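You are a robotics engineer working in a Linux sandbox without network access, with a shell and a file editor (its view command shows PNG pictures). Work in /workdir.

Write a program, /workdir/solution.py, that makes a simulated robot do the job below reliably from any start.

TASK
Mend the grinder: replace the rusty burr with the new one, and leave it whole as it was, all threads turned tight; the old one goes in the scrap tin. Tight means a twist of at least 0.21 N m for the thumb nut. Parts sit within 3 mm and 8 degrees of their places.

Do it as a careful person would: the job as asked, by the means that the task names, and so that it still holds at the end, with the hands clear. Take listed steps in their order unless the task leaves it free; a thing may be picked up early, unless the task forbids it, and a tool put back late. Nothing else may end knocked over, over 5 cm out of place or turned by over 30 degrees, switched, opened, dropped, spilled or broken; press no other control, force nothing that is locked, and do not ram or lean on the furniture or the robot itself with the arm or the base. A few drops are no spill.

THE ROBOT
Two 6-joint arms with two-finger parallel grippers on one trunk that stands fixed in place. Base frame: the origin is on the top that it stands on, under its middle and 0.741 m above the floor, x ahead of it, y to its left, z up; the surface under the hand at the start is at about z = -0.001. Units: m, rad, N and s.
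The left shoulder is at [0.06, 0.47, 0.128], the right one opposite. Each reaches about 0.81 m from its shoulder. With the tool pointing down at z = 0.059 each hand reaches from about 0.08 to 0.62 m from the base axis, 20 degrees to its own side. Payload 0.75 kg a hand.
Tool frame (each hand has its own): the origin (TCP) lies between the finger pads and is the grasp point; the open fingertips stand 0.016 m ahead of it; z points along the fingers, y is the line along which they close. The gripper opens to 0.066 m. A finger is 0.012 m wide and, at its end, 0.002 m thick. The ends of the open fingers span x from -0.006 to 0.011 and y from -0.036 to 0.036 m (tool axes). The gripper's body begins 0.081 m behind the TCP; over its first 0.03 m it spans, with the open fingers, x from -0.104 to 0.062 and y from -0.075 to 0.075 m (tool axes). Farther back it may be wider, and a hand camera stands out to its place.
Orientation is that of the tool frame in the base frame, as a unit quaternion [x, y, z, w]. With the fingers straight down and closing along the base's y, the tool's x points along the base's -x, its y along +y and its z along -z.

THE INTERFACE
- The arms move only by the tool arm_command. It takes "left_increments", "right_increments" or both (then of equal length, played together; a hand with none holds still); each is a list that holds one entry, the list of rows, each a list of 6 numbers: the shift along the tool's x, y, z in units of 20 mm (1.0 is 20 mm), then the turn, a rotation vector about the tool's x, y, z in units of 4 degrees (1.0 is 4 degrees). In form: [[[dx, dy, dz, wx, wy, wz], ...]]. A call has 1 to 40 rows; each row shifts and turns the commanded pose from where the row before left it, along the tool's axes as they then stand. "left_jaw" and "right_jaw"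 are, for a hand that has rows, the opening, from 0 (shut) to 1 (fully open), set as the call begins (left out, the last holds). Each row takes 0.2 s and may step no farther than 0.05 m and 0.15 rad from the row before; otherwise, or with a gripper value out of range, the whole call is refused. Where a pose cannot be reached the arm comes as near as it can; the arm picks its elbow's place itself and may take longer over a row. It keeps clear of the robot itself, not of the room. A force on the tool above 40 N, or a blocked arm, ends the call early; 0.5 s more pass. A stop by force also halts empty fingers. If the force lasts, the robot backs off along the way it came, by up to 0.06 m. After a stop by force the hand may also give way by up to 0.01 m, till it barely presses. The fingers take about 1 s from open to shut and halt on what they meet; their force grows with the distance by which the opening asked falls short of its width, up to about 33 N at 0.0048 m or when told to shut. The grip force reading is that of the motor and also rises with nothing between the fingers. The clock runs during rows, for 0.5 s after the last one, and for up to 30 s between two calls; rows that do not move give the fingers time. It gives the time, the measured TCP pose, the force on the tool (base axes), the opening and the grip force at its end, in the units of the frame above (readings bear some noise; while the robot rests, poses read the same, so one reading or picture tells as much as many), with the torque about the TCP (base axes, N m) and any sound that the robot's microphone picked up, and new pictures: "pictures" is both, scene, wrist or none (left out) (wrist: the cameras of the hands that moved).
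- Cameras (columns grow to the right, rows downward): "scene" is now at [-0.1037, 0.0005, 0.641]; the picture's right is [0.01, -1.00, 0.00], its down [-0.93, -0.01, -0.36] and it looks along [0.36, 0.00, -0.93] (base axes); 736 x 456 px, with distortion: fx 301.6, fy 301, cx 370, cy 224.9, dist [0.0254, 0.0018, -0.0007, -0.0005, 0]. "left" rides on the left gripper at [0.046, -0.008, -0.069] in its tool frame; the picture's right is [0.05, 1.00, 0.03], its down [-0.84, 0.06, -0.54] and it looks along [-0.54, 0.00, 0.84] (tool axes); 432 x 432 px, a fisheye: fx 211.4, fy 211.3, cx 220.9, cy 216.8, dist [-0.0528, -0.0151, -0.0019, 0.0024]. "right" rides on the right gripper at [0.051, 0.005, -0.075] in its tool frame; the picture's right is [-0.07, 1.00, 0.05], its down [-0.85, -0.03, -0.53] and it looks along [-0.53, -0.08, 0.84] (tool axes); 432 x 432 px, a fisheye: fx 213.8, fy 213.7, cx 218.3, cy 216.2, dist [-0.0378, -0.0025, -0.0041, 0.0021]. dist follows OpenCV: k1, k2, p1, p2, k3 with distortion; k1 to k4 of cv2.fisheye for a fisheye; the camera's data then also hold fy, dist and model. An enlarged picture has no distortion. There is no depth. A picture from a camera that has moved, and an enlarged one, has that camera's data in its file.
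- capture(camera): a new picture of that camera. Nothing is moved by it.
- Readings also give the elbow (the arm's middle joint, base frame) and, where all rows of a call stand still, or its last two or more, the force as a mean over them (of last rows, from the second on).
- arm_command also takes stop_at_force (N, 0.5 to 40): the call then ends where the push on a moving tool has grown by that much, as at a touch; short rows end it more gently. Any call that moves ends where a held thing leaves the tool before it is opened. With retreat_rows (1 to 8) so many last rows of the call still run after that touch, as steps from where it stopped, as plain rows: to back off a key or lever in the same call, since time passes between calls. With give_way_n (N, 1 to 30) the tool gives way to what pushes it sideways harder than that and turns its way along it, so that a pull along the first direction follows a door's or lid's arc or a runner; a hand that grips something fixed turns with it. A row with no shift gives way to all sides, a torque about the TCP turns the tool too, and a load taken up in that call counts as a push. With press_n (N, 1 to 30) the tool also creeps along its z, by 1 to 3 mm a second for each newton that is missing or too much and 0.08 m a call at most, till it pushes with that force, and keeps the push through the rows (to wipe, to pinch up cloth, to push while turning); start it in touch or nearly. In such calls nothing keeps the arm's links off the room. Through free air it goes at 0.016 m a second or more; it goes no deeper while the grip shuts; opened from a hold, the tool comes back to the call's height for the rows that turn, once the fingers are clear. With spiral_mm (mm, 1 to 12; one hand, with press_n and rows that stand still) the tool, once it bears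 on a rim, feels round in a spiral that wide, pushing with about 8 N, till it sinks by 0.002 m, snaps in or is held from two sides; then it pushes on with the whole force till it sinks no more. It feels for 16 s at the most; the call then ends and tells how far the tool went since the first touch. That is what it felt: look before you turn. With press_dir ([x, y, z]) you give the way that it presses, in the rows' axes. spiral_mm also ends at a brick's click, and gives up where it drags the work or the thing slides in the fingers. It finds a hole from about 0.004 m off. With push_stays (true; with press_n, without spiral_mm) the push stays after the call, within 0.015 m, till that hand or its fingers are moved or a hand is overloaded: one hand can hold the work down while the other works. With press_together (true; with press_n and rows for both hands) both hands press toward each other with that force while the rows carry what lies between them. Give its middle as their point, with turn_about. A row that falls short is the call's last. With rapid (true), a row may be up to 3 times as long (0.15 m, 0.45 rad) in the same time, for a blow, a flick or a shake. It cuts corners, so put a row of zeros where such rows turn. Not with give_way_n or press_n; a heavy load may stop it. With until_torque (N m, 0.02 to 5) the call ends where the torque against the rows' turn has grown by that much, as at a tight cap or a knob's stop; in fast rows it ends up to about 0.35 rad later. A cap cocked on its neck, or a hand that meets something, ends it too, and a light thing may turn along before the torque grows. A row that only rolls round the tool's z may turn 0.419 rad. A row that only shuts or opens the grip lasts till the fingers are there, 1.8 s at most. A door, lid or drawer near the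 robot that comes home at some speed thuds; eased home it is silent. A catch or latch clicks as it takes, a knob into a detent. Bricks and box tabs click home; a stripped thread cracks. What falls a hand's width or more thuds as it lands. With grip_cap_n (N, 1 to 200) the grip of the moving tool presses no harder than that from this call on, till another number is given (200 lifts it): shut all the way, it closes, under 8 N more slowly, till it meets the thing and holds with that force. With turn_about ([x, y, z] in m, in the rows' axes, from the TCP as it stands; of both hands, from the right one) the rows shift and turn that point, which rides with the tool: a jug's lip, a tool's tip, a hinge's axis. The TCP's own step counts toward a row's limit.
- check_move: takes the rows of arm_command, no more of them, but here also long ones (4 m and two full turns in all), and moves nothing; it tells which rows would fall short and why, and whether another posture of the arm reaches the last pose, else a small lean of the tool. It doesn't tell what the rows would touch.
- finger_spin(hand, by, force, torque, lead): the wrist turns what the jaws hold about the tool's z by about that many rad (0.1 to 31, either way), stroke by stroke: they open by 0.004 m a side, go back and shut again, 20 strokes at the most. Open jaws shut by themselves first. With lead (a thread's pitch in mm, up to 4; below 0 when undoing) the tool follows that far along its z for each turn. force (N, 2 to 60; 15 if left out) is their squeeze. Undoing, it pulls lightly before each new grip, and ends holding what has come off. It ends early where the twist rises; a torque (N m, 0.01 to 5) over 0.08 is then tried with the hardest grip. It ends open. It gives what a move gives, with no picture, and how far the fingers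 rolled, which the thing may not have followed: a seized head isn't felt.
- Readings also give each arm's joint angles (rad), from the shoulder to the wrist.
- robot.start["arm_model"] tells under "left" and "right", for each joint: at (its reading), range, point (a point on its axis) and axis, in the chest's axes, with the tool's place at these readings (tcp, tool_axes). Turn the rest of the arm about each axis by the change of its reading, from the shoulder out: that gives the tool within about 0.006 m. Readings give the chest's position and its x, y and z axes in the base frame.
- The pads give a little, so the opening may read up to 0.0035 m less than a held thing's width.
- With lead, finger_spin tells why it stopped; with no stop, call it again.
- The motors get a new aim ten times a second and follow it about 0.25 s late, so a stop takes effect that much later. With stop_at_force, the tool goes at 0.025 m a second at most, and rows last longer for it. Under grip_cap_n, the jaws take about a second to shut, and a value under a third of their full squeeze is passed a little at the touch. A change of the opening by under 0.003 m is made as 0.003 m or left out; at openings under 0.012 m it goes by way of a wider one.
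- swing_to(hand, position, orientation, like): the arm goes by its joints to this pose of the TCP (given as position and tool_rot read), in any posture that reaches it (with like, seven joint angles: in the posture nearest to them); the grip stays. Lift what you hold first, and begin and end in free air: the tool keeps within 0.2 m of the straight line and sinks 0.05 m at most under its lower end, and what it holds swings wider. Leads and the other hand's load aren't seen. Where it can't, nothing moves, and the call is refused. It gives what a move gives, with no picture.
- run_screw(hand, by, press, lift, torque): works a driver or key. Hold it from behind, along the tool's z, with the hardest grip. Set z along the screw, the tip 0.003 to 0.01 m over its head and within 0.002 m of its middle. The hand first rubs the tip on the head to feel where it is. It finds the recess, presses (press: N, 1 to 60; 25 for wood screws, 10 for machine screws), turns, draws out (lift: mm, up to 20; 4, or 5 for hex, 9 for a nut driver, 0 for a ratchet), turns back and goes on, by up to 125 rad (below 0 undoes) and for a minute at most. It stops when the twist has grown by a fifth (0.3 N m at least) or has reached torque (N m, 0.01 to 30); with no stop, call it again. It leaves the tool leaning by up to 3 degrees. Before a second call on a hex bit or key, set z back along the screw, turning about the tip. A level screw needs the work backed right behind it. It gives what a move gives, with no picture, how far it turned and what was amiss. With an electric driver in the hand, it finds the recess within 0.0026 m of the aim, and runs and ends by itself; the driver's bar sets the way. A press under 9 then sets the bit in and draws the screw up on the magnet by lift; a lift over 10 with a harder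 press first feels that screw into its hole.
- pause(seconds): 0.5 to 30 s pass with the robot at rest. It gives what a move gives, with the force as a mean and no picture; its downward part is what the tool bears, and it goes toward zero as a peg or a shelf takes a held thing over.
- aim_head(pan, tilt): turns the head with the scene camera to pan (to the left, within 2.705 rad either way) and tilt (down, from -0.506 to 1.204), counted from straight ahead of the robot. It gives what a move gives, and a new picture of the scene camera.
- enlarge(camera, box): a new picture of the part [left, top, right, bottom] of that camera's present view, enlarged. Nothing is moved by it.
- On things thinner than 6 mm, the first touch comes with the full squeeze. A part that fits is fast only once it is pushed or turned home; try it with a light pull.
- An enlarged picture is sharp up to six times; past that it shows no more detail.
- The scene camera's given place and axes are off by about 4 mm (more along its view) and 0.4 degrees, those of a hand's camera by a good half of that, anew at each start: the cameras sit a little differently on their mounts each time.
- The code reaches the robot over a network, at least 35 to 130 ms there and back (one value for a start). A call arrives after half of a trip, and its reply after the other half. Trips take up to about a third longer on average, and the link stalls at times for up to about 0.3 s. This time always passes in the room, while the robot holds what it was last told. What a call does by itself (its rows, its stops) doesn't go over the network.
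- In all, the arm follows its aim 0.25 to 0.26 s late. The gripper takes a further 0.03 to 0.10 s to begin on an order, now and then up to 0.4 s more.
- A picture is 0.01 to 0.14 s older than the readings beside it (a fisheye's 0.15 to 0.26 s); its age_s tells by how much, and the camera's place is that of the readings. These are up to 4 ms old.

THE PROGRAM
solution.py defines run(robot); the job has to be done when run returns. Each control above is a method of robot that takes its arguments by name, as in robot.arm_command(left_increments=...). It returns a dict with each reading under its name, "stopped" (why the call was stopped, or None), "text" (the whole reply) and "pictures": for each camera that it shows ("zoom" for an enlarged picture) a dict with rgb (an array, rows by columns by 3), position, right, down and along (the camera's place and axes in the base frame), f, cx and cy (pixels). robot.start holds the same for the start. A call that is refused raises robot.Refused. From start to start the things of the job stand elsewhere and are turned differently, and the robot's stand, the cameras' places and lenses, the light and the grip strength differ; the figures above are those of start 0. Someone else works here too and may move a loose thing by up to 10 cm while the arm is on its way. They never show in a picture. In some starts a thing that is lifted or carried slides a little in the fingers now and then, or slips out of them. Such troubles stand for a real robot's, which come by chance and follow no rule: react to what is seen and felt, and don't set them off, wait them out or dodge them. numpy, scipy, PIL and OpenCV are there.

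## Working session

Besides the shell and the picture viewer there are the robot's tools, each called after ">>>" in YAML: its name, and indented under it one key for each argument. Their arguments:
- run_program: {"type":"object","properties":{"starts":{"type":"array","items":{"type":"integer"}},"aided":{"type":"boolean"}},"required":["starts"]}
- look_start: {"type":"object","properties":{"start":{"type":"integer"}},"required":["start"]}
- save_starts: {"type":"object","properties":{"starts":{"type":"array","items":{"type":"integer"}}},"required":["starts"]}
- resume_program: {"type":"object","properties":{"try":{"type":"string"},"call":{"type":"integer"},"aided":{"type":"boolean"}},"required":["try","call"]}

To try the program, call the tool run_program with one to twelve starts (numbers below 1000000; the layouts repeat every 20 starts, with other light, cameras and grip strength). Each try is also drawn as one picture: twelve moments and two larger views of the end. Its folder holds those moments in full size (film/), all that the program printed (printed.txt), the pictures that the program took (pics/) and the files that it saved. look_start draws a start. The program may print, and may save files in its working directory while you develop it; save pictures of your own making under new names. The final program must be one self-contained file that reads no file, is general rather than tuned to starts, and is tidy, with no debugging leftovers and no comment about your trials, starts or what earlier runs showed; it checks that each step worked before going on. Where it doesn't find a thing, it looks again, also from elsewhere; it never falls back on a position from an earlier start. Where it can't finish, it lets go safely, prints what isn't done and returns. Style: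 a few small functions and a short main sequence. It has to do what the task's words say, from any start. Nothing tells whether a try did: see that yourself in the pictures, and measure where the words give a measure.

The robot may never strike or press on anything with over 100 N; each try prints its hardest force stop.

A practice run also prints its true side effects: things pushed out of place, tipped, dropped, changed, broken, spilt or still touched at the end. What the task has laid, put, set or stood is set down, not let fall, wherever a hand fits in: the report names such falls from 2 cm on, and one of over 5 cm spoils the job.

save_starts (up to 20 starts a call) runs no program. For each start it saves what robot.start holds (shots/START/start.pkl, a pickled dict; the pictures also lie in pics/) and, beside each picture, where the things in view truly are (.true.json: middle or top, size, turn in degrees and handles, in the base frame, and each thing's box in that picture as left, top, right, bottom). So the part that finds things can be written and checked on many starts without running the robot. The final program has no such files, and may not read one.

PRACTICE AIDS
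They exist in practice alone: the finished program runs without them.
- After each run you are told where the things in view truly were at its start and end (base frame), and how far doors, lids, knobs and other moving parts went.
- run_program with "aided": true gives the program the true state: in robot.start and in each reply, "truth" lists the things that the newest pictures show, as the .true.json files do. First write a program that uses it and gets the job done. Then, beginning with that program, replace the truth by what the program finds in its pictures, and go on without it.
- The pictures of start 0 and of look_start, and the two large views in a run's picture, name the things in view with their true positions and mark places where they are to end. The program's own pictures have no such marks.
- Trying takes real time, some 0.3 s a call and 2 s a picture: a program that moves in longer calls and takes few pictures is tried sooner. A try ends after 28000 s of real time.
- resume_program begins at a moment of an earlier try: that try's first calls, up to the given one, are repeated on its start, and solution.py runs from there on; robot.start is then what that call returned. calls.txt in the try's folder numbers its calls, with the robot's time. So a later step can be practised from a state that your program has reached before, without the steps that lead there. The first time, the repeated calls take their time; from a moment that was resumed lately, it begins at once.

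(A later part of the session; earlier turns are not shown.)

>>> run_program:
  starts: [23,26,28,29,30,31,33,34,36,38,39,52]

```text
start 23: the program ran to its end; ended at 951 s after 734 calls; force stops 0; side effects: none; picture: runs/026_start23/film.png
truly, at the start (base frame, m): new burr middle [0.193, -0.205, 0.02], turned 174.0 degrees; brass hopper middle [0.229, -0.115, 0.112], turned -84.0 degrees; grinder handle middle [0.232, -0.149, 0.168], turned -84.0 degrees; thumb nut middle [0.229, -0.115, 0.173], turned -70.0 degrees; rusty burr middle [0.229, -0.115, 0.095], turned -84.0 degrees; scrap tin top [0.197, 0.171, 0.002], turned -71.0 degrees; leaflet middle [0.493, -0.244, 0.131], turned -96.0 degrees
truly, at the end (base frame, m): new burr middle [0.228, -0.115, 0.095], turned -174.0 degrees; brass hopper middle [0.229, -0.114, 0.112], turned -83.0 degrees; grinder handle middle [0.231, -0.148, 0.169], turned -86.0 degrees; thumb nut middle [0.229, -0.115, 0.172], turned -58.0 degrees; rusty burr middle [0.197, 0.165, 0.024], turned -79.0 degrees; scrap tin top [0.197, 0.171, 0.002], turned -71.0 degrees; leaflet middle [0.493, -0.244, 0.131], turned -96.0 degrees; scrap tin middle [0.197, 0.171, 0.012], turned -71.0 degrees
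[c500] Trouble: the crank slipped out of the fingers.
The grinder is mended.
real 1126s cpu 109s

start 26: the program ran to its end; ended at 1454 s after 1255 calls; force stops 0; side effects: none; picture: runs/026_start26/film.png
truly, at the start (base frame, m): new burr middle [0.298, -0.115, 0.02], turned -39.0 degrees; brass hopper middle [0.376, -0.045, 0.112], turned -95.0 degrees; grinder handle middle [0.373, -0.079, 0.167], turned -95.0 degrees; thumb nut middle [0.376, -0.045, 0.174], turned 126.0 degrees; rusty burr middle [0.376, -0.045, 0.095], turned -95.0 degrees; scrap tin top [0.35, 0.134, 0.002], turned -91.0 degrees; scrap tin middle [0.35, 0.134, 0.012], turned -91.0 degrees
truly, at the end (base frame, m): new burr middle [0.376, -0.044, 0.095], turned -95.0 degrees; brass hopper middle [0.377, -0.045, 0.112], turned -96.0 degrees; grinder handle middle [0.372, -0.078, 0.169], turned -97.0 degrees; thumb nut middle [0.376, -0.045, 0.172], turned -113.0 degrees; rusty burr middle [0.355, 0.126, 0.024], turned -80.0 degrees; scrap tin top [0.35, 0.134, 0.002], turned -91.0 degrees; leaflet middle [0.635, -0.378, 0.131], turned -85.0 degrees
[c560] Trouble: the new burr is not where it should be.
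The grinder is mended.
real 1489s cpu 84s

start 28: the program ran to its end; ended at 1722 s after 1377 calls; force stops 0; side effects: none; picture: runs/026_start28/film.png
truly, at the start (base frame, m): new burr middle [0.368, -0.135, 0.021], turned 65.0 degrees; brass hopper middle [0.332, -0.012, 0.113], turned -84.0 degrees; grinder handle middle [0.336, -0.046, 0.169], turned -84.0 degrees; thumb nut middle [0.332, -0.012, 0.173], turned 174.0 degrees; rusty burr middle [0.332, -0.012, 0.096], turned -84.0 degrees; scrap tin top [0.179, 0.14, 0.003], turned -60.0 degrees; scrap tin middle [0.179, 0.14, 0.013], turned -60.0 degrees; leaflet middle [0.616, -0.14, 0.132], turned -73.0 degrees
truly, at the end (base frame, m): new burr middle [0.332, -0.012, 0.096], turned 96.0 degrees; brass hopper middle [0.333, -0.012, 0.113], turned -84.0 degrees; grinder handle middle [0.335, -0.045, 0.17], turned -85.0 degrees; thumb nut middle [0.332, -0.012, 0.173], turned -77.0 degrees; rusty burr middle [0.174, 0.135, 0.025], turned -100.0 degrees; scrap tin top [0.179, 0.14, 0.003], turned -60.0 degrees
[c609] Trouble: the rusty burr is not in the scrap tin.
The grinder is mended.
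real 1681s cpu 75s

start 29: the program ran to its end; ended at 962 s after 717 calls; force stops 0; side effects: none; picture: runs/026_start29/film.png
truly, at the start (base frame, m): new burr middle [0.248, -0.194, 0.019], turned -35.0 degrees; brass hopper middle [0.323, -0.072, 0.111], turned -95.0 degrees; grinder handle middle [0.32, -0.105, 0.168], turned -95.0 degrees; thumb nut middle [0.323, -0.072, 0.17], turned -95.0 degrees; rusty burr middle [0.323, -0.072, 0.094], turned -95.0 degrees; scrap tin top [0.315, 0.206, 0.001], turned -121.0 degrees; leaflet middle [0.504, -0.321, 0.129], turned -86.0 degrees; scrap tin middle [0.315, 0.206, 0.011], turned -121.0 degrees
truly, at the end (base frame, m): new burr middle [0.324, -0.071, 0.094], turned -5.0 degrees; brass hopper middle [0.324, -0.071, 0.111], turned -95.0 degrees; grinder handle middle [0.32, -0.105, 0.168], turned -97.0 degrees; thumb nut middle [0.323, -0.072, 0.17], turned 111.0 degrees; rusty burr middle [0.324, 0.2, 0.023], turned -80.0 degrees; scrap tin top [0.315, 0.206, 0.001], turned -121.0 degrees; leaflet middle [0.504, -0.321, 0.129], turned -86.0 degrees; scrap tin middle [0.315, 0.206, 0.011], turned -121.0 degrees
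The grinder is mended.
real 1073s cpu 68s

start 30: the program ran to its end; ended at 926 s after 706 calls; force stops 0; side effects: none; picture: runs/026_start30/film.png
truly, at the start (base frame, m): new burr middle [0.149, -0.279, 0.02], turned 21.0 degrees; brass hopper middle [0.172, -0.039, 0.112], turned -91.0 degrees; grinder handle middle [0.172, -0.074, 0.167], turned -91.0 degrees; thumb nut middle [0.172, -0.039, 0.174], turned -135.0 degrees; rusty burr middle [0.172, -0.039, 0.095], turned -91.0 degrees; scrap tin top [0.148, 0.155, 0.002], turned -90.0 degrees; leaflet middle [0.389, -0.281, 0.131], turned -95.0 degrees
truly, at the end (base frame, m): new burr middle [0.172, -0.039, 0.095], turned -2.0 degrees; brass hopper middle [0.173, -0.039, 0.112], turned -93.0 degrees; grinder handle middle [0.171, -0.073, 0.169], turned -93.0 degrees; thumb nut middle [0.172, -0.039, 0.172], turned -155.0 degrees; rusty burr middle [0.149, 0.151, 0.024], turned -79.0 degrees; scrap tin top [0.148, 0.155, 0.002], turned -90.0 degrees; leaflet middle [0.389, -0.281, 0.131], turned -95.0 degrees
The grinder is mended.
real 1025s cpu 62s

start 31: the program ran to its end; ended at 1284 s after 1038 calls; force stops 0; side effects: none; picture: runs/026_start31/film.png
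truly, at the start (base frame, m): new burr middle [0.302, -0.113, 0.012], turned -128.0 degrees; brass hopper middle [0.303, -0.006, 0.104], turned -93.0 degrees; grinder handle middle [0.302, -0.04, 0.16], turned -93.0 degrees; thumb nut middle [0.303, -0.006, 0.165], turned -14.0 degrees; rusty burr middle [0.303, -0.006, 0.087], turned -93.0 degrees; scrap tin top [0.194, 0.128, -0.006], turned -75.0 degrees; scrap tin middle [0.194, 0.128, 0.004], turned -75.0 degrees; leaflet middle [0.604, -0.211, 0.123], turned -95.0 degrees
truly, at the end (base frame, m): new burr middle [0.303, -0.006, 0.087], turned -94.0 degrees; brass hopper middle [0.304, -0.005, 0.104], turned -94.0 degrees; grinder handle middle [0.301, -0.039, 0.161], turned -94.0 degrees; thumb nut middle [0.303, -0.006, 0.164], turned -159.0 degrees; rusty burr middle [0.196, 0.123, 0.016], turned -99.0 degrees; scrap tin top [0.194, 0.128, -0.006], turned -75.0 degrees
The grinder is mended.
real 1350s cpu 66s

start 33: the program ran to its end; ended at 924 s after 691 calls; force stops 0; side effects: none; picture: runs/026_start33/film.png
truly, at the start (base frame, m): new burr middle [0.036, -0.104, 0.021], turned 175.0 degrees; brass hopper middle [0.214, 0.006, 0.113], turned -92.0 degrees; grinder handle middle [0.213, -0.028, 0.17], turned -92.0 degrees; thumb nut middle [0.214, 0.006, 0.172], turned -92.0 degrees; rusty burr middle [0.214, 0.006, 0.096], turned -92.0 degrees; scrap tin top [0.232, 0.164, 0.003], turned -122.0 degrees; scrap tin middle [0.232, 0.164, 0.013], turned -122.0 degrees; leaflet middle [0.537, -0.196, 0.131], turned -94.0 degrees
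truly, at the end (base frame, m): new burr middle [0.214, 0.006, 0.096], turned 178.0 degrees; brass hopper middle [0.214, 0.006, 0.113], turned -93.0 degrees; grinder handle middle [0.212, -0.028, 0.17], turned -94.0 degrees; thumb nut middle [0.214, 0.006, 0.172], turned 159.0 degrees; rusty burr middle [0.235, 0.157, 0.025], turned -81.0 degrees; scrap tin top [0.232, 0.164, 0.003], turned -122.0 degrees; scrap tin middle [0.232, 0.164, 0.013], turned -122.0 degrees; leaflet middle [0.537, -0.196, 0.131], turned -94.0 degrees
The grinder is mended.
real 1032s cpu 64s

start 34: the program ran to its end; ended at 1169 s after 840 calls; force stops 0; side effects: none; picture: runs/026_start34/film.png
truly, at the start (base frame, m): new burr middle [0.143, -0.249, 0.016], turned -13.0 degrees; brass hopper middle [0.162, -0.098, 0.108], turned -85.0 degrees; grinder handle middle [0.164, -0.131, 0.165], turned -85.0 degrees; thumb nut middle [0.162, -0.098, 0.167], turned -85.0 degrees; rusty burr middle [0.162, -0.098, 0.091], turned -85.0 degrees; scrap tin top [0.023, 0.179, -0.002], turned -35.0 degrees; leaflet middle [0.439, -0.213, 0.126], turned -102.0 degrees
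truly, at the end (base frame, m): new burr middle [0.162, -0.097, 0.091], turned 4.0 degrees; brass hopper middle [0.162, -0.097, 0.108], turned -85.0 degrees; grinder handle middle [0.163, -0.131, 0.165], turned -88.0 degrees; thumb nut middle [0.162, -0.098, 0.167], turned 165.0 degrees; rusty burr middle [0.018, 0.169, 0.02], turned -99.0 degrees; scrap tin top [0.023, 0.179, -0.002], turned -35.0 degrees; leaflet middle [0.439, -0.213, 0.126], turned -102.0 degrees
[c147] Trouble: the crank slipped out of the fingers.
The grinder is mended.
real 1298s cpu 121s

start 36: the program ran to its end; ended at 1509 s after 1246 calls; force stops 0; side effects: none; picture: runs/026_start36/film.png
truly, at the start (base frame, m): new burr middle [0.335, -0.169, 0.018], turned -132.0 degrees; brass hopper middle [0.379, -0.031, 0.11], turned -92.0 degrees; grinder handle middle [0.378, -0.066, 0.165], turned -92.0 degrees; thumb nut middle [0.379, -0.031, 0.172], turned -160.0 degrees; rusty burr middle [0.379, -0.031, 0.093], turned -92.0 degrees; scrap tin top [0.291, 0.19, 0.0], turned -92.0 degrees; scrap tin middle [0.291, 0.19, 0.01], turned -92.0 degrees
truly, at the end (base frame, m): new burr middle [0.379, -0.031, 0.093], turned -92.0 degrees; brass hopper middle [0.379, -0.03, 0.11], turned -92.0 degrees; grinder handle middle [0.375, -0.064, 0.167], turned -97.0 degrees; thumb nut middle [0.379, -0.031, 0.17], turned -66.0 degrees; rusty burr middle [0.297, 0.184, 0.022], turned -80.0 degrees; scrap tin top [0.291, 0.19, 0.0], turned -92.0 degrees; scrap tin middle [0.291, 0.19, 0.01], turned -92.0 degrees
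The grinder is mended.
real 1530s cpu 73s

start 38: the program ran to its end; ended at 1618 s after 1311 calls; force stops 1, the hardest at 51 N; side effects: none; picture: runs/026_start38/film.png
truly, at the start (base frame, m): new burr middle [0.412, -0.168, 0.021], turned 45.0 degrees; brass hopper middle [0.348, -0.03, 0.113], turned -86.0 degrees; grinder handle middle [0.35, -0.064, 0.17], turned -86.0 degrees; thumb nut middle [0.348, -0.03, 0.172], turned -86.0 degrees; rusty burr middle [0.348, -0.03, 0.096], turned -86.0 degrees; scrap tin top [0.228, 0.162, 0.003], turned -125.0 degrees; scrap tin middle [0.228, 0.162, 0.013], turned -125.0 degrees; leaflet middle [0.578, -0.177, 0.131], turned -95.0 degrees
truly, at the end (base frame, m): new burr middle [0.348, -0.03, 0.096], turned 93.0 degrees; brass hopper middle [0.349, -0.029, 0.113], turned -87.0 degrees; grinder handle middle [0.35, -0.063, 0.17], turned -88.0 degrees; thumb nut middle [0.348, -0.03, 0.172], turned -16.0 degrees; rusty burr middle [0.235, 0.154, 0.025], turned -81.0 degrees; scrap tin top [0.228, 0.162, 0.003], turned -125.0 degrees
[c300] Trouble: the thumb nut slipped out of the fingers.
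[c341] Trouble: the thumb nut slipped out of the fingers.
[c691] Trouble: the hopper is not where it should be.
[c813] Trouble: the crank slipped out of the fingers.
The grinder is mended.
real 1679s cpu 157s

start 39: the program ran to its end; ended at 1347 s after 1054 calls; force stops 0; side effects: none; picture: runs/026_start39/film.png
truly, at the start (base frame, m): new burr middle [0.252, -0.204, 0.015], turned 130.0 degrees; brass hopper middle [0.344, -0.056, 0.107], turned -95.0 degrees; grinder handle middle [0.341, -0.091, 0.162], turned -95.0 degrees; thumb nut middle [0.344, -0.056, 0.169], turned -165.0 degrees; rusty burr middle [0.344, -0.056, 0.09], turned -95.0 degrees; scrap tin top [0.233, 0.223, -0.003], turned -131.0 degrees; leaflet middle [0.516, -0.315, 0.126], turned -87.0 degrees; scrap tin middle [0.233, 0.223, 0.007], turned -131.0 degrees
truly, at the end (base frame, m): new burr middle [0.345, -0.056, 0.09], turned 175.0 degrees; brass hopper middle [0.345, -0.056, 0.107], turned -96.0 degrees; grinder handle middle [0.34, -0.089, 0.164], turned -97.0 degrees; thumb nut middle [0.344, -0.056, 0.166], turned 109.0 degrees; rusty burr middle [0.241, 0.213, 0.019], turned -81.0 degrees; scrap tin top [0.233, 0.223, -0.003], turned -131.0 degrees; leaflet middle [0.516, -0.315, 0.126], turned -87.0 degrees; scrap tin middle [0.233, 0.223, 0.007], turned -131.0 degrees
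[c75] Trouble: the thumb nut slipped out of the fingers.
[c582] Trouble: the thumb nut sits askew in the fingers.
[c588] Trouble: the thumb nut is not where it should be.
[c688] Trouble: the thumb nut slipped out of the fingers.
The grinder is mended.
real 1476s cpu 109s

start 52: the program ran to its end; ended at 1032 s after 718 calls; force stops 0; side effects: none; picture: runs/026_start52/film.png
truly, at the start (base frame, m): new burr middle [0.068, -0.196, 0.012], turned 13.0 degrees; brass hopper middle [0.149, 0.002, 0.104], turned -87.0 degrees; grinder handle middle [0.15, -0.031, 0.161], turned -87.0 degrees; thumb nut middle [0.149, 0.002, 0.164], turned -87.0 degrees; rusty burr middle [0.149, 0.002, 0.087], turned -87.0 degrees; scrap tin top [0.183, 0.158, -0.006], turned -96.0 degrees; scrap tin middle [0.183, 0.158, 0.004], turned -96.0 degrees; leaflet middle [0.434, -0.321, 0.123], turned -98.0 degrees
truly, at the end (base frame, m): new burr middle [0.149, 0.003, 0.087], turned 3.0 degrees; brass hopper middle [0.149, 0.003, 0.104], turned -87.0 degrees; grinder handle middle [0.149, -0.031, 0.161], turned -89.0 degrees; thumb nut middle [0.149, 0.002, 0.164], turned 118.0 degrees; rusty burr middle [0.185, 0.153, 0.016], turned -79.0 degrees; scrap tin top [0.183, 0.158, -0.006], turned -96.0 degrees; leaflet middle [0.434, -0.321, 0.123], turned -98.0 degrees
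[c404] Trouble: the hopper is not where it should be.
The grinder is mended.
real 1253s cpu 130s
```

```bash
cd /workdir; ls; ls dev; wc -l dev/p*.py; cat dev/p4.py
```

```text
dev
mont.py
pics
runs
shots
solution.py
start0
ba.py
drop.py
dv.py
e3.py
e4.py
e5.py
e6.py
e7.py
e8.py
e9.py
ed.py
em.pkl
em.py
f1.py
f2.py
f3.py
f4.py
f5.py
lg.py
log.py
mk.sh
o1.txt
old
ov.py
p1.py
p2.py
p3.py
p4.py
parts.py
rough.py
sc.py
t1.py
t10.py
t11.py
t12.py
t13.py
t14.py
t15.py
t2.py
t3.py
t4.py
t5.py
t6.py
t7.py
t8.py
t9.py
tr.py
v1.png
vis.py
  302 dev/p1.py
   94 dev/p2.py
  225 dev/p3.py
  648 dev/p4.py
   22 dev/parts.py
 1291 total


# ---------------------------------------------------------------- finding things

GRID = 4 * MM


class Bench:
    """The robot and all that is known about the table."""

    def __init__(self, robot):
        self.left, self.right = self.hands = Hand(robot, 'left'), Hand(robot, 'right')
        self.scene = Camera(robot, 'scene', robot.aim_head(pan=-0.05, tilt=1.1)['pictures']['scene'])
        self.base, self.tin = Thing('grinder', BASE, 360), Thing('scrap tin', TIN, 180)
        self.old, self.new, self.hopper, self.crank, self.nut = self.parts = make_parts()
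        self.fixtures, self.troubles = np.zeros((0, 3)), (Trouble, robot.Refused)

    @property
    def table(self):
        return self.base.pose[2, 3]

    @property
    def clear_height(self):
        return self.table + STUD_TIP + 22 * MM

    @property
    def stack(self):
        """The parts that sit on the shaft, lowest first."""
        return [part for part in self.parts if part.pose is not None and not self.holds(part) and self.is_on_shaft(part.pose)]

    def is_on_shaft(self, T):
        return across(T[:3, 3], self.base.pose[:3, 3]) < 15 * MM and tilt(T) < 0.4

    def holds(self, thing):
        return thing in (self.left.held, self.right.held)

    def height(self, part):
        return part.pose[2, 3] - self.table

    def twist(self, part):
        return heading(inv(self.base.pose) @ part.pose)

    def on_shaft(self, height, twist=0):
        return self.base.pose @ pose(height * Z, twist * Z)

    def seats(self, part):
        return [self.on_shaft(part.seat) @ turn for turn in turns(part.period / DEG)]

    def blinds(self, *but):
        return [(thing.shape, thing.pose) for thing in (self.base, *self.parts) if thing.pose is not None and thing not in but]


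def chart(view, table):
    """A grid of points on the table, and how far each lies inside the bare part of it (below zero: outside)."""
    cells = np.moveaxis(np.mgrid[-0.25:0.62:GRID, -0.7:0.6:GRID, table:0.5], 0, -1)[:, :, 0]
    pixels = view.project(cells)
    contrast = cv2.morphologyEx(np.log(view.sample(view.tones, pixels)), cv2.MORPH_GRADIENT, np.ones((3, 3))).max(2)
    even = view.shows(pixels) & (contrast < 0.1)
    patches = cv2.connectedComponents(np.uint8(even), connectivity=4)[1]
    sizes = np.bincount(patches[even], minlength=1)
    bare = np.uint8(sizes[patches] > 0.3 * sizes.max())
    return cells, GRID * (cv2.distanceTransform(bare, cv2.DIST_L2, 5) - cv2.distanceTransform(1 - bare, cv2.DIST_L2, 5))


def disc(radius):
    return cv2.getStructuringElement(cv2.MORPH_ELLIPSE, (2 * int(radius / GRID) + 1,) * 2)


def backdrop(view, table):
    """Points on whatever wide things stand at the back of the table, taking them to rise steeply."""
    cells, room = chart(view, table)
    wide = cv2.morphologyEx(np.uint8(room < 0), cv2.MORPH_OPEN, disc(0.09))
    depth = GRID * cv2.distanceTransform(wide, cv2.DIST_L2, 5)
    return (cells + 3 * depth[..., None] * Z)[(depth > 0) & (depth < 0.08) & (cells[..., 0] > 0.25)][::11]


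def mast(head):
    """Points on the mast that carries the robot's head."""
    ring = np.array([turn[:3, 0] for turn in turns(30)])
    return np.vstack([t * head + ring * (0.05 if t < 0.07 else 0.035) for t in np.arange(0, 0.8, 0.03)])


def sweep(view, thing, table, nooks=()):
    """The few poses in which a thing fits the picture best, where something of its size interrupts the bare table
    or near one of the poses `nooks`."""
    cells, room = chart(view, table)
    lumps = cv2.erode(cv2.morphologyEx(np.uint8(room < 0), cv2.MORPH_TOPHAT, disc(thing.radius + 16 * MM)), np.ones((4, 4)))
    for nook in nooks:
        lumps |= norm(cells - nook[:3, 3], axis=2) < 0.04
    offsets = np.mgrid[-10:11, -10:11, :1].reshape(3, -1).T * 3 * MM
    found = []
    for cell in cells[::15, ::15][cv2.dilate(lumps, np.ones((25, 25)))[::15, ::15] > 0]:
        for T in (pose(cell) @ aspect for aspect in thing.aspects()):
            pixels, normals, slopes = view.edge_terms(*view.outline(thing.shape, T), T)
            pixels = pixels + np.moveaxis(slopes[..., :3] @ (offsets @ T[:3, :3]).T, -1, 0)
            support = view.edge_support(pixels, normals, 2) - view.edge_support(pixels, normals[:, ::-1] * (1, -1), 2)
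            score = support @ (1 / (np.sum((normals @ normals.T) ** 16, axis=1) + 10))  # all directions count alike
            found.append((score.max(), pose(offsets[score.argmax()]) @ T))
    poses = []
    for _, T in sorted(found, key=lambda candidate: -candidate[0]):
        if len(poses) < 10 and all(norm((T - other)[:3, 3]) > 0.03 or T[:3, 2] @ other[:3, 2] < 0.3 for other in poses):
            poses.append(T)
    return poses


def is_rusty(view, burr):
    red, green, _ = np.median(view.sample(view.tones - 25, view.project(apply(burr, BURR[0].outline[1:5, 1:] * Z))[None])[0], 0)
    return red > 1.4 * green


def sight(bench, camera, thing, guesses, doubt, spin=False, best=0.6):
    """Looks for a loose thing within `doubt` mm of some guesses. Where more than the share `best` of its edges is found,
    notes its pose and gives that share."""
    found = 0
    for guess in guesses:
        middle = apply(guess, thing.middle)
        view = camera.look(middle, thing.radius + (5 + 2 * doubt) * MM, bench.blinds(thing))
        loose = spread((doubt, doubt, 1.5 if camera is bench.scene else min(doubt, 6)), (2, 2, 10))
        for T in (guess @ turn for turn in (thing.spins if spin else thing.spins[:1])):
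            (seen,), (share,) = fit(view, [thing.shape], [T], shared(pose(middle), loose, [T]) + spread(0, (0, 0, 8)), 110)
            if share > max(best, found) and (thing.shape is not BURR or is_rusty(view, seen) == (thing is bench.old)):
                thing.pose, found = seen, share
    return found


def clear(bench):
    for hand in bench.hands:
        hand.park()


def cameras(bench):
    """The head's camera, then those of the hands from places over the table."""
    yield bench.scene
    for hand, x, y in ((bench.right, 0.28, -0.2), (bench.left, 0.28, 0.2), (bench.right, 0.14, -0.24), (bench.left, 0.14, 0.24)):
        hand.travel(pose((x, y, 0.29), hand.bearing(pose((x, y, 0))) * Z), bench.clear_height)
        yield hand
        hand.park()


def find(bench, thing):
    """Looks for a loose thing where it was last seen, else searches the shaft and the table for it."""
    if bench.holds(thing) or thing in bench.stack or thing.pose is not None and sight(bench, bench.scene, thing, [thing.pose], 6):
        return
    thing.pose, share = None, 0.6
    perches = [bench.on_shaft(height) for height in (thing.seat, SHOULDER - thing.mouth)] if thing in bench.parts else []
    nooks = [other.pose for other in (bench.base, bench.tin) if other.pose is not None]
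    for camera in cameras(bench):
        share = sight(bench, camera, thing, sweep(camera.glance(), thing, bench.table, nooks) + perches, 4, True, share) or share
        if share > 0.71:
            break
    clear(bench)
    if thing.pose is None:
        raise Trouble(f'the {thing.name} is nowhere to be seen')


def fit_grinder(bench, view, base, frame, doubt):
    """Fits the base, whose pose is uncertain about `frame`, together with the parts on it."""
    stack, guesses = bench.stack, [base]
    for part in stack:
        seated = part is not bench.nut and bench.height(part) < part.seat + 6 * MM
        guesses.append(base @ pose((part.seat if seated else bench.height(part)) * Z, bench.twist(part) * Z))
    prior = shared(frame, doubt, guesses) + block_diag(spread(0.01, 0.01), *(part.play for part in stack))
    return fit(view, [thing.shape for thing in (bench.base, *stack)], guesses, prior)


def find_grinder(bench):
    """Finds the grinder, and with it the table's height."""
    bench.base.pose = np.eye(4)
    stack = [bench.old, bench.hopper, bench.crank, bench.nut]
    for part in stack:
        part.pose = pose(min(part.seat, SHOULDER + 2 * MM) * Z)
    body = Thing('grinder', [BASE[0], *(Lathe(s.outline / MM, s.rings, s.limbs, at=(0, 0, 75)) for s in HOPPER[:2])], 1)
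    for camera in cameras(bench):
        for guess in sweep(camera.glance(), body, 0):
            view = camera.look(apply(guess, 0.1 * Z), 0.12)
            (guess,), (share,) = fit(view, [body.shape], [guess], spread(8, (0.5, 0.5, 1)))
            if share > 0.6:
                guesses = [pose(guess[:3, 3]) @ turn for turn in turns(24)]
                poses, _ = max((fit_grinder(bench, view, T, T, spread(2, (0.5, 0.5, 10))) for T in guesses),
                               key=lambda result: result[1].sum())
                bench.base.pose = pose(poses[0][:3, 3], heading(poses[0]) * Z)
                for part, T in zip(stack, poses[1:]):
                    part.pose = bench.base.pose @ inv(poses[0]) @ T
                return
    raise Trouble('the grinder is nowhere to be seen')


def locate(bench, hand, doubt):
    """Measures where the hand is against the grinder, and how the parts sit on it; true if the topmost is seen there."""
    stack = bench.stack
    view = hand.look(apply(bench.base.pose, 0.125 * Z), 0.07 + doubt * MM, bench.blinds(bench.base, *stack))
    poses, shares = fit_grinder(bench, view, bench.base.pose, hand.pose, spread(doubt, 0.35 * doubt))
    if shares[0] < 0.6:
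        raise Trouble(f'the {hand.name} hand does not see the grinder')
    fix = bench.base.pose @ inv(poses[0])
    hand.correct(fix @ hand.pose)
    for part, T in zip(stack, poses[1:]):
        part.pose = fix @ T
    return shares[-1] > 0.55


def confirm(bench, hand, part, doubt):
    """Makes sure that a part is on top of the grinder."""
    if not locate(bench, hand, doubt):
        part.pose = None
        raise Trouble(f'the {part.name} is not on the shaft')


def free_places(bench, part, stance, *hands, spots=1):
    """Ways to put a part in that stance on bare spots, well away from all else and in easy reach of the hands."""
    cells, room = chart(bench.scene.glance(), bench.table)
    for thing in (bench.base, bench.tin, *bench.parts):
        if thing.pose is not None and not bench.holds(thing):
            room = np.minimum(room, across(cells, thing.centre) - thing.radius)
    reach = np.max([across(cells, hand.shoulder) for hand in hands], axis=0)
    score = (np.minimum(room - part.radius, 0.055) + np.minimum(across(cells, -0.03 * X) - 0.22, 0)
             - np.abs(reach - np.clip(reach, 0.28, 0.45)) - 0.1 * across(cells, bench.base.centre))
    score[(reach < 0.21) | (room < part.radius + 0.01)] = -np.inf
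    places = []
    for _ in range(spots):
        if score.max() > -np.inf:
            spot = cells.reshape(-1, 3)[score.argmax()]
            places += [pose(spot) @ turn @ stance for turn in turns(20)]
            score[across(cells, spot) < 0.08] = -np.inf
    if not places:
        raise Trouble(f'there is no room to put the {part.name} down')
    return places


# ---------------------------------------------------------------- choosing grasps

def obstacles(bench, part, place):
    """Points on the things that a hand may run into when it has the part at that place."""
    beneath = (bench.base, *bench.stack) if bench.is_on_shaft(place) else ()
    points = np.vstack([bench.fixtures] + [apply(thing.pose, thing.points[::2]) for thing in (bench.base, *bench.parts)
                                           if thing.pose is not None and thing not in (part, *beneath)])
    return points[across(points, place[:3, 3]) < 0.25]


def awkwardness(bench, hand, part, place, grasp):
    """How hard it is to get at the part in that place with that grasp."""
    T, floor = place @ grasp, part.bottom(place)
    gap = apply(T, KNUCKLES)[:, 2].min() - floor
    tips = apply(T, FINGERTIPS)[:, 2].min() - floor
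    cost = 0.5 * tilt(T) + 100 * max(8 * MM - tips, 0) + beyond(-tips / (8 * MM))
    if gap < -2 * MM or cost == np.inf:
        return np.inf
    way = [T @ pose(STANDOFF * t * Z) for t in ((0,) if bench.is_on_shaft(place) else (0, 0.5, 1))]
    way += [raised(way[-1], t * max(bench.clear_height + grasp[2, 3] - way[-1][2, 3], 0)) for t in (0.33, 0.67, 1)]
    for W in way:
        cost += hand.strain(W)
        if cost == np.inf:
            return cost
    points = obstacles(bench, part, place)
    p = np.vstack([apply(inv(W), points) for W in way])[:, None]
    gap = min(gap, norm(np.maximum(np.maximum(HAND_BOXES[:, 0] - p, p - HAND_BOXES[:, 1]), 0), axis=2).min(initial=1))
    return cost + 40 * max(0.03 - gap, 0) + beyond((5 * MM - gap) / (7 * MM))


def choose_place(bench, hand, part, grasp, places):
    """The place that is easiest with this grasp, and how awkward it is."""
    costs = [awkwardness(bench, hand, part, place, grasp) for place in places]
    return places[np.argmin(costs)], min(costs)


def choose_grasp(bench, hand, part, grasps, places, origin=None, least=BARELY):
    """The grasp that best suits both where the part is and one of the places that it is to go to, if any does."""
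    costs = [awkwardness(bench, hand, part, part.pose if origin is None else origin, grasp) for grasp in grasps if places]
    best = None
    for i in np.argsort(costs):
        if costs[i] < least - 0.1:
            cost = costs[i] + choose_place(bench, hand, part, grasps[i], places)[1]
            best, least = (grasps[i], cost) if cost < least else (best, least)
    return best


def need_grasp(bench, hand, part, *choices):
    grasp = choose_grasp(bench, hand, part, *choices)
    if grasp is None:
        raise Trouble(f'the {hand.name} hand cannot get at the {part.name}')
    return grasp


# ---------------------------------------------------------------- taking and putting

def face_grinder(bench, hand):
    """Brings the open hand to where it sees the whole grinder, and finds out where it truly is."""
    facing = pose(bench.base.pose[:3, 3], hand.bearing(bench.base.pose) * Z)
    views = [facing @ pose((-0.03 - 0.1 * lean, 0, 0.245 - 0.05 * lean), -lean * Y) for lean in (0.1, 0.3, 0.5, 0.7)]
    hand.open()
    hand.travel(min(views, key=hand.strain), bench.clear_height)
    locate(bench, hand, 11)


def come_over(bench, hand, part, grasp):
    """Brings the hand over a part on the shaft and looks at it closely; gives the hand's pose at that grasp."""
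    def goal():
        return pose(apply(part.pose, grasp[:3, 3]), heading(part.pose) * Z) @ pose(-grasp[:3, 3]) @ grasp

    hand.travel(raised(goal(), bench.clear_height + 5 * MM - goal()[2, 3]), bench.clear_height - 10 * MM)
    confirm(bench, hand, part, 3)
    return goal()


def take_off(bench, hand, part, places):
    """Draws the topmost part off the shaft."""
    if part is bench.nut:
        unscrew(bench, hand)
    else:
        face_grinder(bench, hand)
        if not hand.lower(come_over(bench, hand, part, need_grasp(bench, hand, part, part.grasps, places))):
            raise Trouble(f'something is in the way to the {part.name}')
        hand.close(part)
    if not hand.lift(bench.clear_height - part.pose[2, 3]):
        hand.open()
        raise Trouble(f'the {part.name} does not come off')


def look_again(bench, hand, thing, doubt, spin=False):
    if not sight(bench, hand, thing, [thing.pose], doubt, spin):
        thing.pose = None
        raise Trouble(f'the {thing.name} is not where it should be')


def pick_up(bench, hand, part, grasps, places):
    """Takes a part from the table, looking at it twice on the way in."""
    hand.open(wide=part is bench.hopper and tilt(part.pose) > 0.5)
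    hand.travel(part.pose @ need_grasp(bench, hand, part, grasps, places) @ pose(STANDOFF * Z), bench.clear_height)
    centre = part.centre  # as the scene camera tells it, like the places of the things round it
    look_again(bench, hand, part, 10, spin=True)
    grasp = need_grasp(bench, hand, part, grasps, places, pose(centre - part.centre) @ part.pose, np.inf)
    ready = part.pose @ grasp @ pose(STANDOFF * Z)
    hand.travel(ready, bench.clear_height if norm(ready - hand.pose) > 0.5 else 0)
    hand.go(part.pose @ grasp @ pose(0.035 * Z), 0.5)
    look_again(bench, hand, part, 4)
    goal = part.pose @ grasp
    if not hand.lower(goal, 6 * MM, goal[:3, 2]) and norm((goal - hand.pose)[:3, 3]) > 7 * MM:
        raise Trouble(f'something is in the way to the {part.name}')
    hand.close(part)
    hand.lift(STANDOFF, goal[:3, 2])


def hover(bench, hand, places):
    """Carries the held part to the easiest of the places, stopping short of it, and gives that place."""
    place, cost = choose_place(bench, hand, hand.held, hand.grasp, places)
    if cost == np.inf:
        raise Trouble(f'the place for the {hand.held.name} is out of reach')
    hand.travel(raised(place @ hand.grasp @ pose(0.06 * Z), 0.03), bench.clear_height)
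    return place


def set_down(bench, hand, place):
    """Stands the held part on the place below it, and looks whether it stays there."""
    part = hand.held
    hand.see_held()
    hand.go(raised(place @ hand.grasp, 0.035), 0.5)
    if hand.lower(raised(place @ hand.grasp, -0.025), 0.043) or part.pose[2, 3] > place[2, 3] + 0.018:
        raise Trouble(f'the {part.name} finds no footing')
    hand.open()
    hand.lift(0.06, hand.pose[:3, 2])
    look_again(bench, hand, part, 4)


def rescues(bench, hand, part):
    """What may help with a part that lies badly, best first: which hand moves which part to which places."""
    righted = part.rolled(free_places(bench, part, part.stances[int(tilt(part.pose) > 2.3)], hand, spots=3))
    yield hand, part, righted
    same = min(part.stances, key=lambda T: abs(tilt(T) - tilt(part.pose)) - 0.01 * T[2, :3] @ part.pose[2, :3])
    yield hand, part, part.rolled([T for T in free_places(bench, part, same, hand, spots=3)[::2]
                                   if choose_grasp(bench, hand, part, part.rescues, righted, T) is not None])
    for other in (bench.new, bench.hopper, bench.crank, bench.nut):
        if other not in (part, *bench.stack) and other.pose is not None and part.gap(other) < 0.05:
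            yield hand, other, free_places(bench, other, other.stances[0], hand, bench.right)
    helper = bench.left if hand is bench.right else bench.right
    yield helper, part, part.rolled(free_places(bench, part, same, hand, helper))


def stand_ready(bench, hand, part, places):
    """Gets a loose part on its foot, where the hand can take it to one of the places."""
    for _ in range(7):
        if tilt(part.pose) < 0.5 and choose_grasp(bench, hand, part, part.grasps, places) is not None:
            return
        for helper, piece, spots in rescues(bench, hand, part):
            if choose_grasp(bench, helper, piece, piece.rescues, spots) is not None:
                pick_up(bench, helper, piece, piece.rescues, spots)
                set_down(bench, helper, hover(bench, helper, spots))
                helper.park()
                find(bench, piece)
                break
        else:
            break
    raise Trouble(f'no hand can get at the {part.name}')


def fetch(bench, hand, part, places):
    """Gets a part into the hand, wherever it is, with a grasp that suits one of the places."""
    if part in bench.stack:
        take_off(bench, hand, part, places)
    elif hand.held is not part:
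        stand_ready(bench, hand, part, places)
        pick_up(bench, hand, part, part.grasps, places)


def put_away(bench, hand):
    """Sets down what the hand holds on a free spot."""
    hand.park()
    part = hand.held
    for stance in part.stances:
        places = free_places(bench, part, stance, hand)
        if choose_place(bench, hand, part, hand.grasp, places)[1] < np.inf:
            break
    set_down(bench, hand, hover(bench, hand, places))
    hand.park()


def outlook(bench, hand, T):
    """How much of the grinder the hand's camera would see past the held part from that pose."""
    view = copy(hand.lens)
    view.pose, view.blinds = T @ hand.mount, [(fingers(hand.width), T @ inv(PINCH)), (hand.held.shape, T @ inv(hand.grasp))]
    return sum(len(points) for points, _ in outlines(view, *zip(*((t.shape, t.pose) for t in (bench.base, *bench.stack)))))


def line_up(bench, hand, seat):
    """Brings the held part exactly over the stud."""
    part, over = hand.held, raised(seat, STUD_TIP + 18 * MM - hand.held.seat)
    aside = [over @ turn @ pose((20 * MM + 0.8 * part.middle[2]) * X) @ turn.T @ hand.grasp for turn in turns(45)]
    hand.travel(min(aside, key=lambda T: hand.strain(T) - outlook(bench, hand, T) / 100), bench.clear_height)
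    if not hand.see_held() or awkwardness(bench, hand, part, seat, hand.grasp) == np.inf:
        put_away(bench, hand)
        raise Trouble(f'the {part.name} sits askew in the fingers')
    locate(bench, hand, 6)
    hand.go(over @ hand.grasp, 0.5)
    hand.see_held()
    hand.settle(over @ hand.grasp, 0.7 * MM)


def put_on(bench, hand, seat):
    """Lowers the held part over the shaft down to its seat."""
    part = hand.held
    line_up(bench, hand, seat)
    entry, through = STUD_TIP - part.mouth - part.seat, max(SHOULDER - part.mouth - 4 * MM - part.seat, 2 * MM)
    for _ in range(3):
        if not hand.lower(raised(seat, through) @ hand.grasp, entry - through + 2 * MM):
            hand.feel()
        if across(part.pose[:3, 3], seat[:3, 3]) > 8 * MM:
            raise Trouble(f'the {part.name} has slid off the shaft')
    if bench.height(part) < part.seat + through + 2 * MM:
        hand.lower(raised(seat, -8 * MM) @ hand.grasp, 12 * MM, guided=True)
    if bench.height(part) > part.seat + 3 * MM:
        raise Trouble(f'the {part.name} does not go down to its seat')
    hand.open()
    hand.lift(bench.clear_height + 10 * MM - hand.pose[2, 3])


# ---------------------------------------------------------------- the nut

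def at_nut(bench, height, twist, lean):
    return bench.on_shaft(height + NUT_GRIP * MM, twist) @ pose(turn=-lean * Y)


def choose_stroke(bench, hand):
    """The hand's lean, and its twists at the two ends of the longest stroke round the shaft that the arm allows."""
    ahead = hand.bearing(bench.base.pose) - heading(bench.base.pose)
    for arc, lean in np.radians([(315, 0), (135, 12), (90, 12), (90, 22), (45, 30)]):
        twists = ahead + np.linspace(-arc, arc, 9) / 2
        if all(hand.strain(at_nut(bench, bench.nut.seat + 12 * MM, twist, lean)) < BARELY for twist in twists):
            return lean, twists[[0, -1]]
    raise Trouble('the thumb nut is out of reach')


def come_down_to_nut(bench, hand):
    nut = bench.nut
    face_grinder(bench, hand)
    lean, ends = choose_stroke(bench, hand)
    hand.lower(raised(come_over(bench, hand, nut, inv(nut.pose) @ at_nut(bench, bench.height(nut), ends.mean(), lean)), 3 * MM))
    return lean, ends


def grip_nut(bench, hand, lean, first, last):
    """Takes the nut by the flats next to the twist `first`; gives the turn that is left until `last`."""
    nut, over = bench.nut, (18 if lean else 3) * MM
    if lean:  # a leaning hand sways as it turns, so it has to pass over the crank's knob
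        hand.lift(over)
    hand.go(at_nut(bench, bench.height(nut) + over, first, lean), 1 if lean else 1.8, rapid=True)
    near = first + np.sign(last - first) * 17 * DEG
    for _ in range(4):
        confirm(bench, hand, nut, 2)
        twist = near + wrap(bench.twist(nut) - near, nut.period)
        hand.lower(at_nut(bench, bench.height(nut) + 3 * MM, twist, lean))
        hand.settle(at_nut(bench, bench.height(nut), twist, lean), 1.3 * MM)
        hand.close(nut)
        if 7.5 * MM < hand.grasp[2, 3] < 16 * MM:
            return last - twist
        hand.open()
    raise Trouble('the fingers get no good hold of the thumb nut')


def turn_nut(bench, hand, turn, **options):
    axis = bench.base.pose[:3, 3]
    return hand.move(pose(axis + LEAD * turn * Z, turn * Z) @ pose(-axis) @ hand.pose, **options)


def unscrew(bench, hand):
    """Turns the nut until it comes away at a light pull."""
    nut = bench.nut
    lean, (first, last) = come_down_to_nut(bench, hand)
    for _ in range(70):
        turn = grip_nut(bench, hand, lean, first, last)
        height = nut.pose[2, 3] + LEAD * turn
        turn_nut(bench, hand, turn)
        if height > bench.table + nut.seat - 2 * MM and hand.tug(height + 2.5 * MM):
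            return
        hand.open()
    raise Trouble('the thumb nut does not come loose')


def run_down(bench, hand, turn):
    """Screws the nut on by that turn, pressing lightly until its thread has taken; false if it gets stiff."""
    height = bench.height(bench.nut)
    options = dict(press_n=1, press_dir=hand.down) if height > bench.nut.seat - 1.5 * MM else {}
    free = turn_nut(bench, hand, turn, pace=0.4 if height < SHOULDER + 2.5 * MM else 1, until_torque=0.15, **options)
    if bench.height(bench.nut) > bench.nut.seat + 4 * MM:
        raise Trouble('the thumb nut has come off its thread')
    hand.open()
    return free


def wring(bench, hand):
    """Turns the nut on by small steps; true once the twist reads twice what counts as tight, as friction adds to it."""
    twists = [0]
    while len(twists) < 40 and min(twists[-2:]) < 2 * TIGHT:
        turn_nut(bench, hand, -DEG)
        twists.append(hand.torque[2])
    hand.open()
    return min(twists[-2:]) >= 2 * TIGHT


# ---------------------------------------------------------------- the steps of the job

def survey(bench):
    for hand in bench.hands:
        hand.calibrate()
    find_grinder(bench)
    clear(bench)
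    bench.fixtures = np.vstack([backdrop(bench.scene.glance(), bench.table), mast(bench.scene.lens.pose[:3, 3])])


def lay_aside(bench, part):
    hand = bench.right
    find(bench, part)
    if part in bench.stack or hand.held is part:
        places = free_places(bench, part, part.stances[0], hand)
        fetch(bench, hand, part, places)
        set_down(bench, hand, hover(bench, hand, places))


def in_tin(bench, part):
    return np.all(np.abs(apply(inv(bench.tin.pose) @ part.pose, part.middle)) < (0.06, 0.045, 0.04))


def scrap(bench, part):
    hand, tin = bench.left, bench.tin
    find(bench, tin)
    find(bench, part)
    if not in_tin(bench, part):
        places = [pose(apply(tin.pose, 4 * MM * Z)) @ turn for turn in turns(20)]
        fetch(bench, hand, part, places)
        place = hover(bench, hand, places)
        hand.see_held()
        look_again(bench, hand, tin, 10)
        set_down(bench, hand, pose(apply(tin.pose, 4 * MM * Z), heading(place) * Z))
        hand.park()
        find(bench, tin)
    if not in_tin(bench, part):
        raise Trouble(f'the {part.name} is not in the scrap tin')


def prepare(bench, *parts):
    """Rights what has fallen over, while the bare grinder leaves most room for that."""
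    for part in parts:
        find(bench, part)
        stand_ready(bench, bench.right, part, bench.seats(part))


def is_seated(bench, part):
    confirm(bench, bench.right, part, 3)
    return bench.height(part) < part.seat + 2 * MM and (part is bench.nut or abs(wrap(bench.twist(part), part.period)) < 6 * DEG)


def mount(bench, part):
    hand = bench.right
    find(bench, part)
    if part in bench.stack:
        face_grinder(bench, hand)
        if is_seated(bench, part):
            return
    fetch(bench, hand, part, bench.seats(part))
    put_on(bench, hand, choose_place(bench, hand, part, hand.grasp, bench.seats(part))[0])
    if not is_seated(bench, part):
        raise Trouble(f'the {part.name} does not sit right')


def tighten(bench, nut):
    hand = bench.right
    if nut not in bench.stack:
        mount(bench, nut)
    lean, (last, first) = come_down_to_nut(bench, hand)
    for _ in range(70):
        if not run_down(bench, hand, grip_nut(bench, hand, lean, first, last)):
            grip_nut(bench, hand, lean, (first + last) / 2 + 45 * DEG, last)
            if wring(bench, hand):
                confirm(bench, hand, nut, 2)
                if bench.height(nut) < SHOULDER + 2 * MM:
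                    return
    raise Trouble('the thumb nut does not get tight')


def let_go(bench):
    for hand in bench.hands:
        if hand.held:
            put_away(bench, hand)


def attempt(bench, job, *things):
    """Does a step, starting over after trouble; false if it never works."""
    for _ in range(7):
        try:
            clear(bench)
            job(bench, *things)
            return True
        except bench.troubles as trouble:
            print(f'Trouble: {trouble}.')
    return False


def run(robot):
    bench = Bench(robot)
    steps = [('find the grinder', survey),
             *((f'take off the {part.name}', lay_aside, part) for part in (bench.nut, bench.crank, bench.hopper)),
             ('put the rusty burr in the scrap tin', scrap, bench.old),
             ('stand the parts ready', prepare, bench.hopper, bench.crank, bench.nut),
             *((f'put on the {part.name}', mount, part) for part in (bench.new, bench.hopper, bench.crank, bench.nut)),
             ('tighten the thumb nut', tighten, bench.nut),
             ('check that the rusty burr is still in the scrap tin', scrap, bench.old)]
    while steps and attempt(bench, *steps[0][1:]):
        steps.pop(0)
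    left_over = [words for words, *_ in steps] + ([] if attempt(bench, let_go) else ['get the hands clear'])
    print(f'Not done: {"; ".join(left_over)}.' if left_over else 'The grinder is mended.')
```

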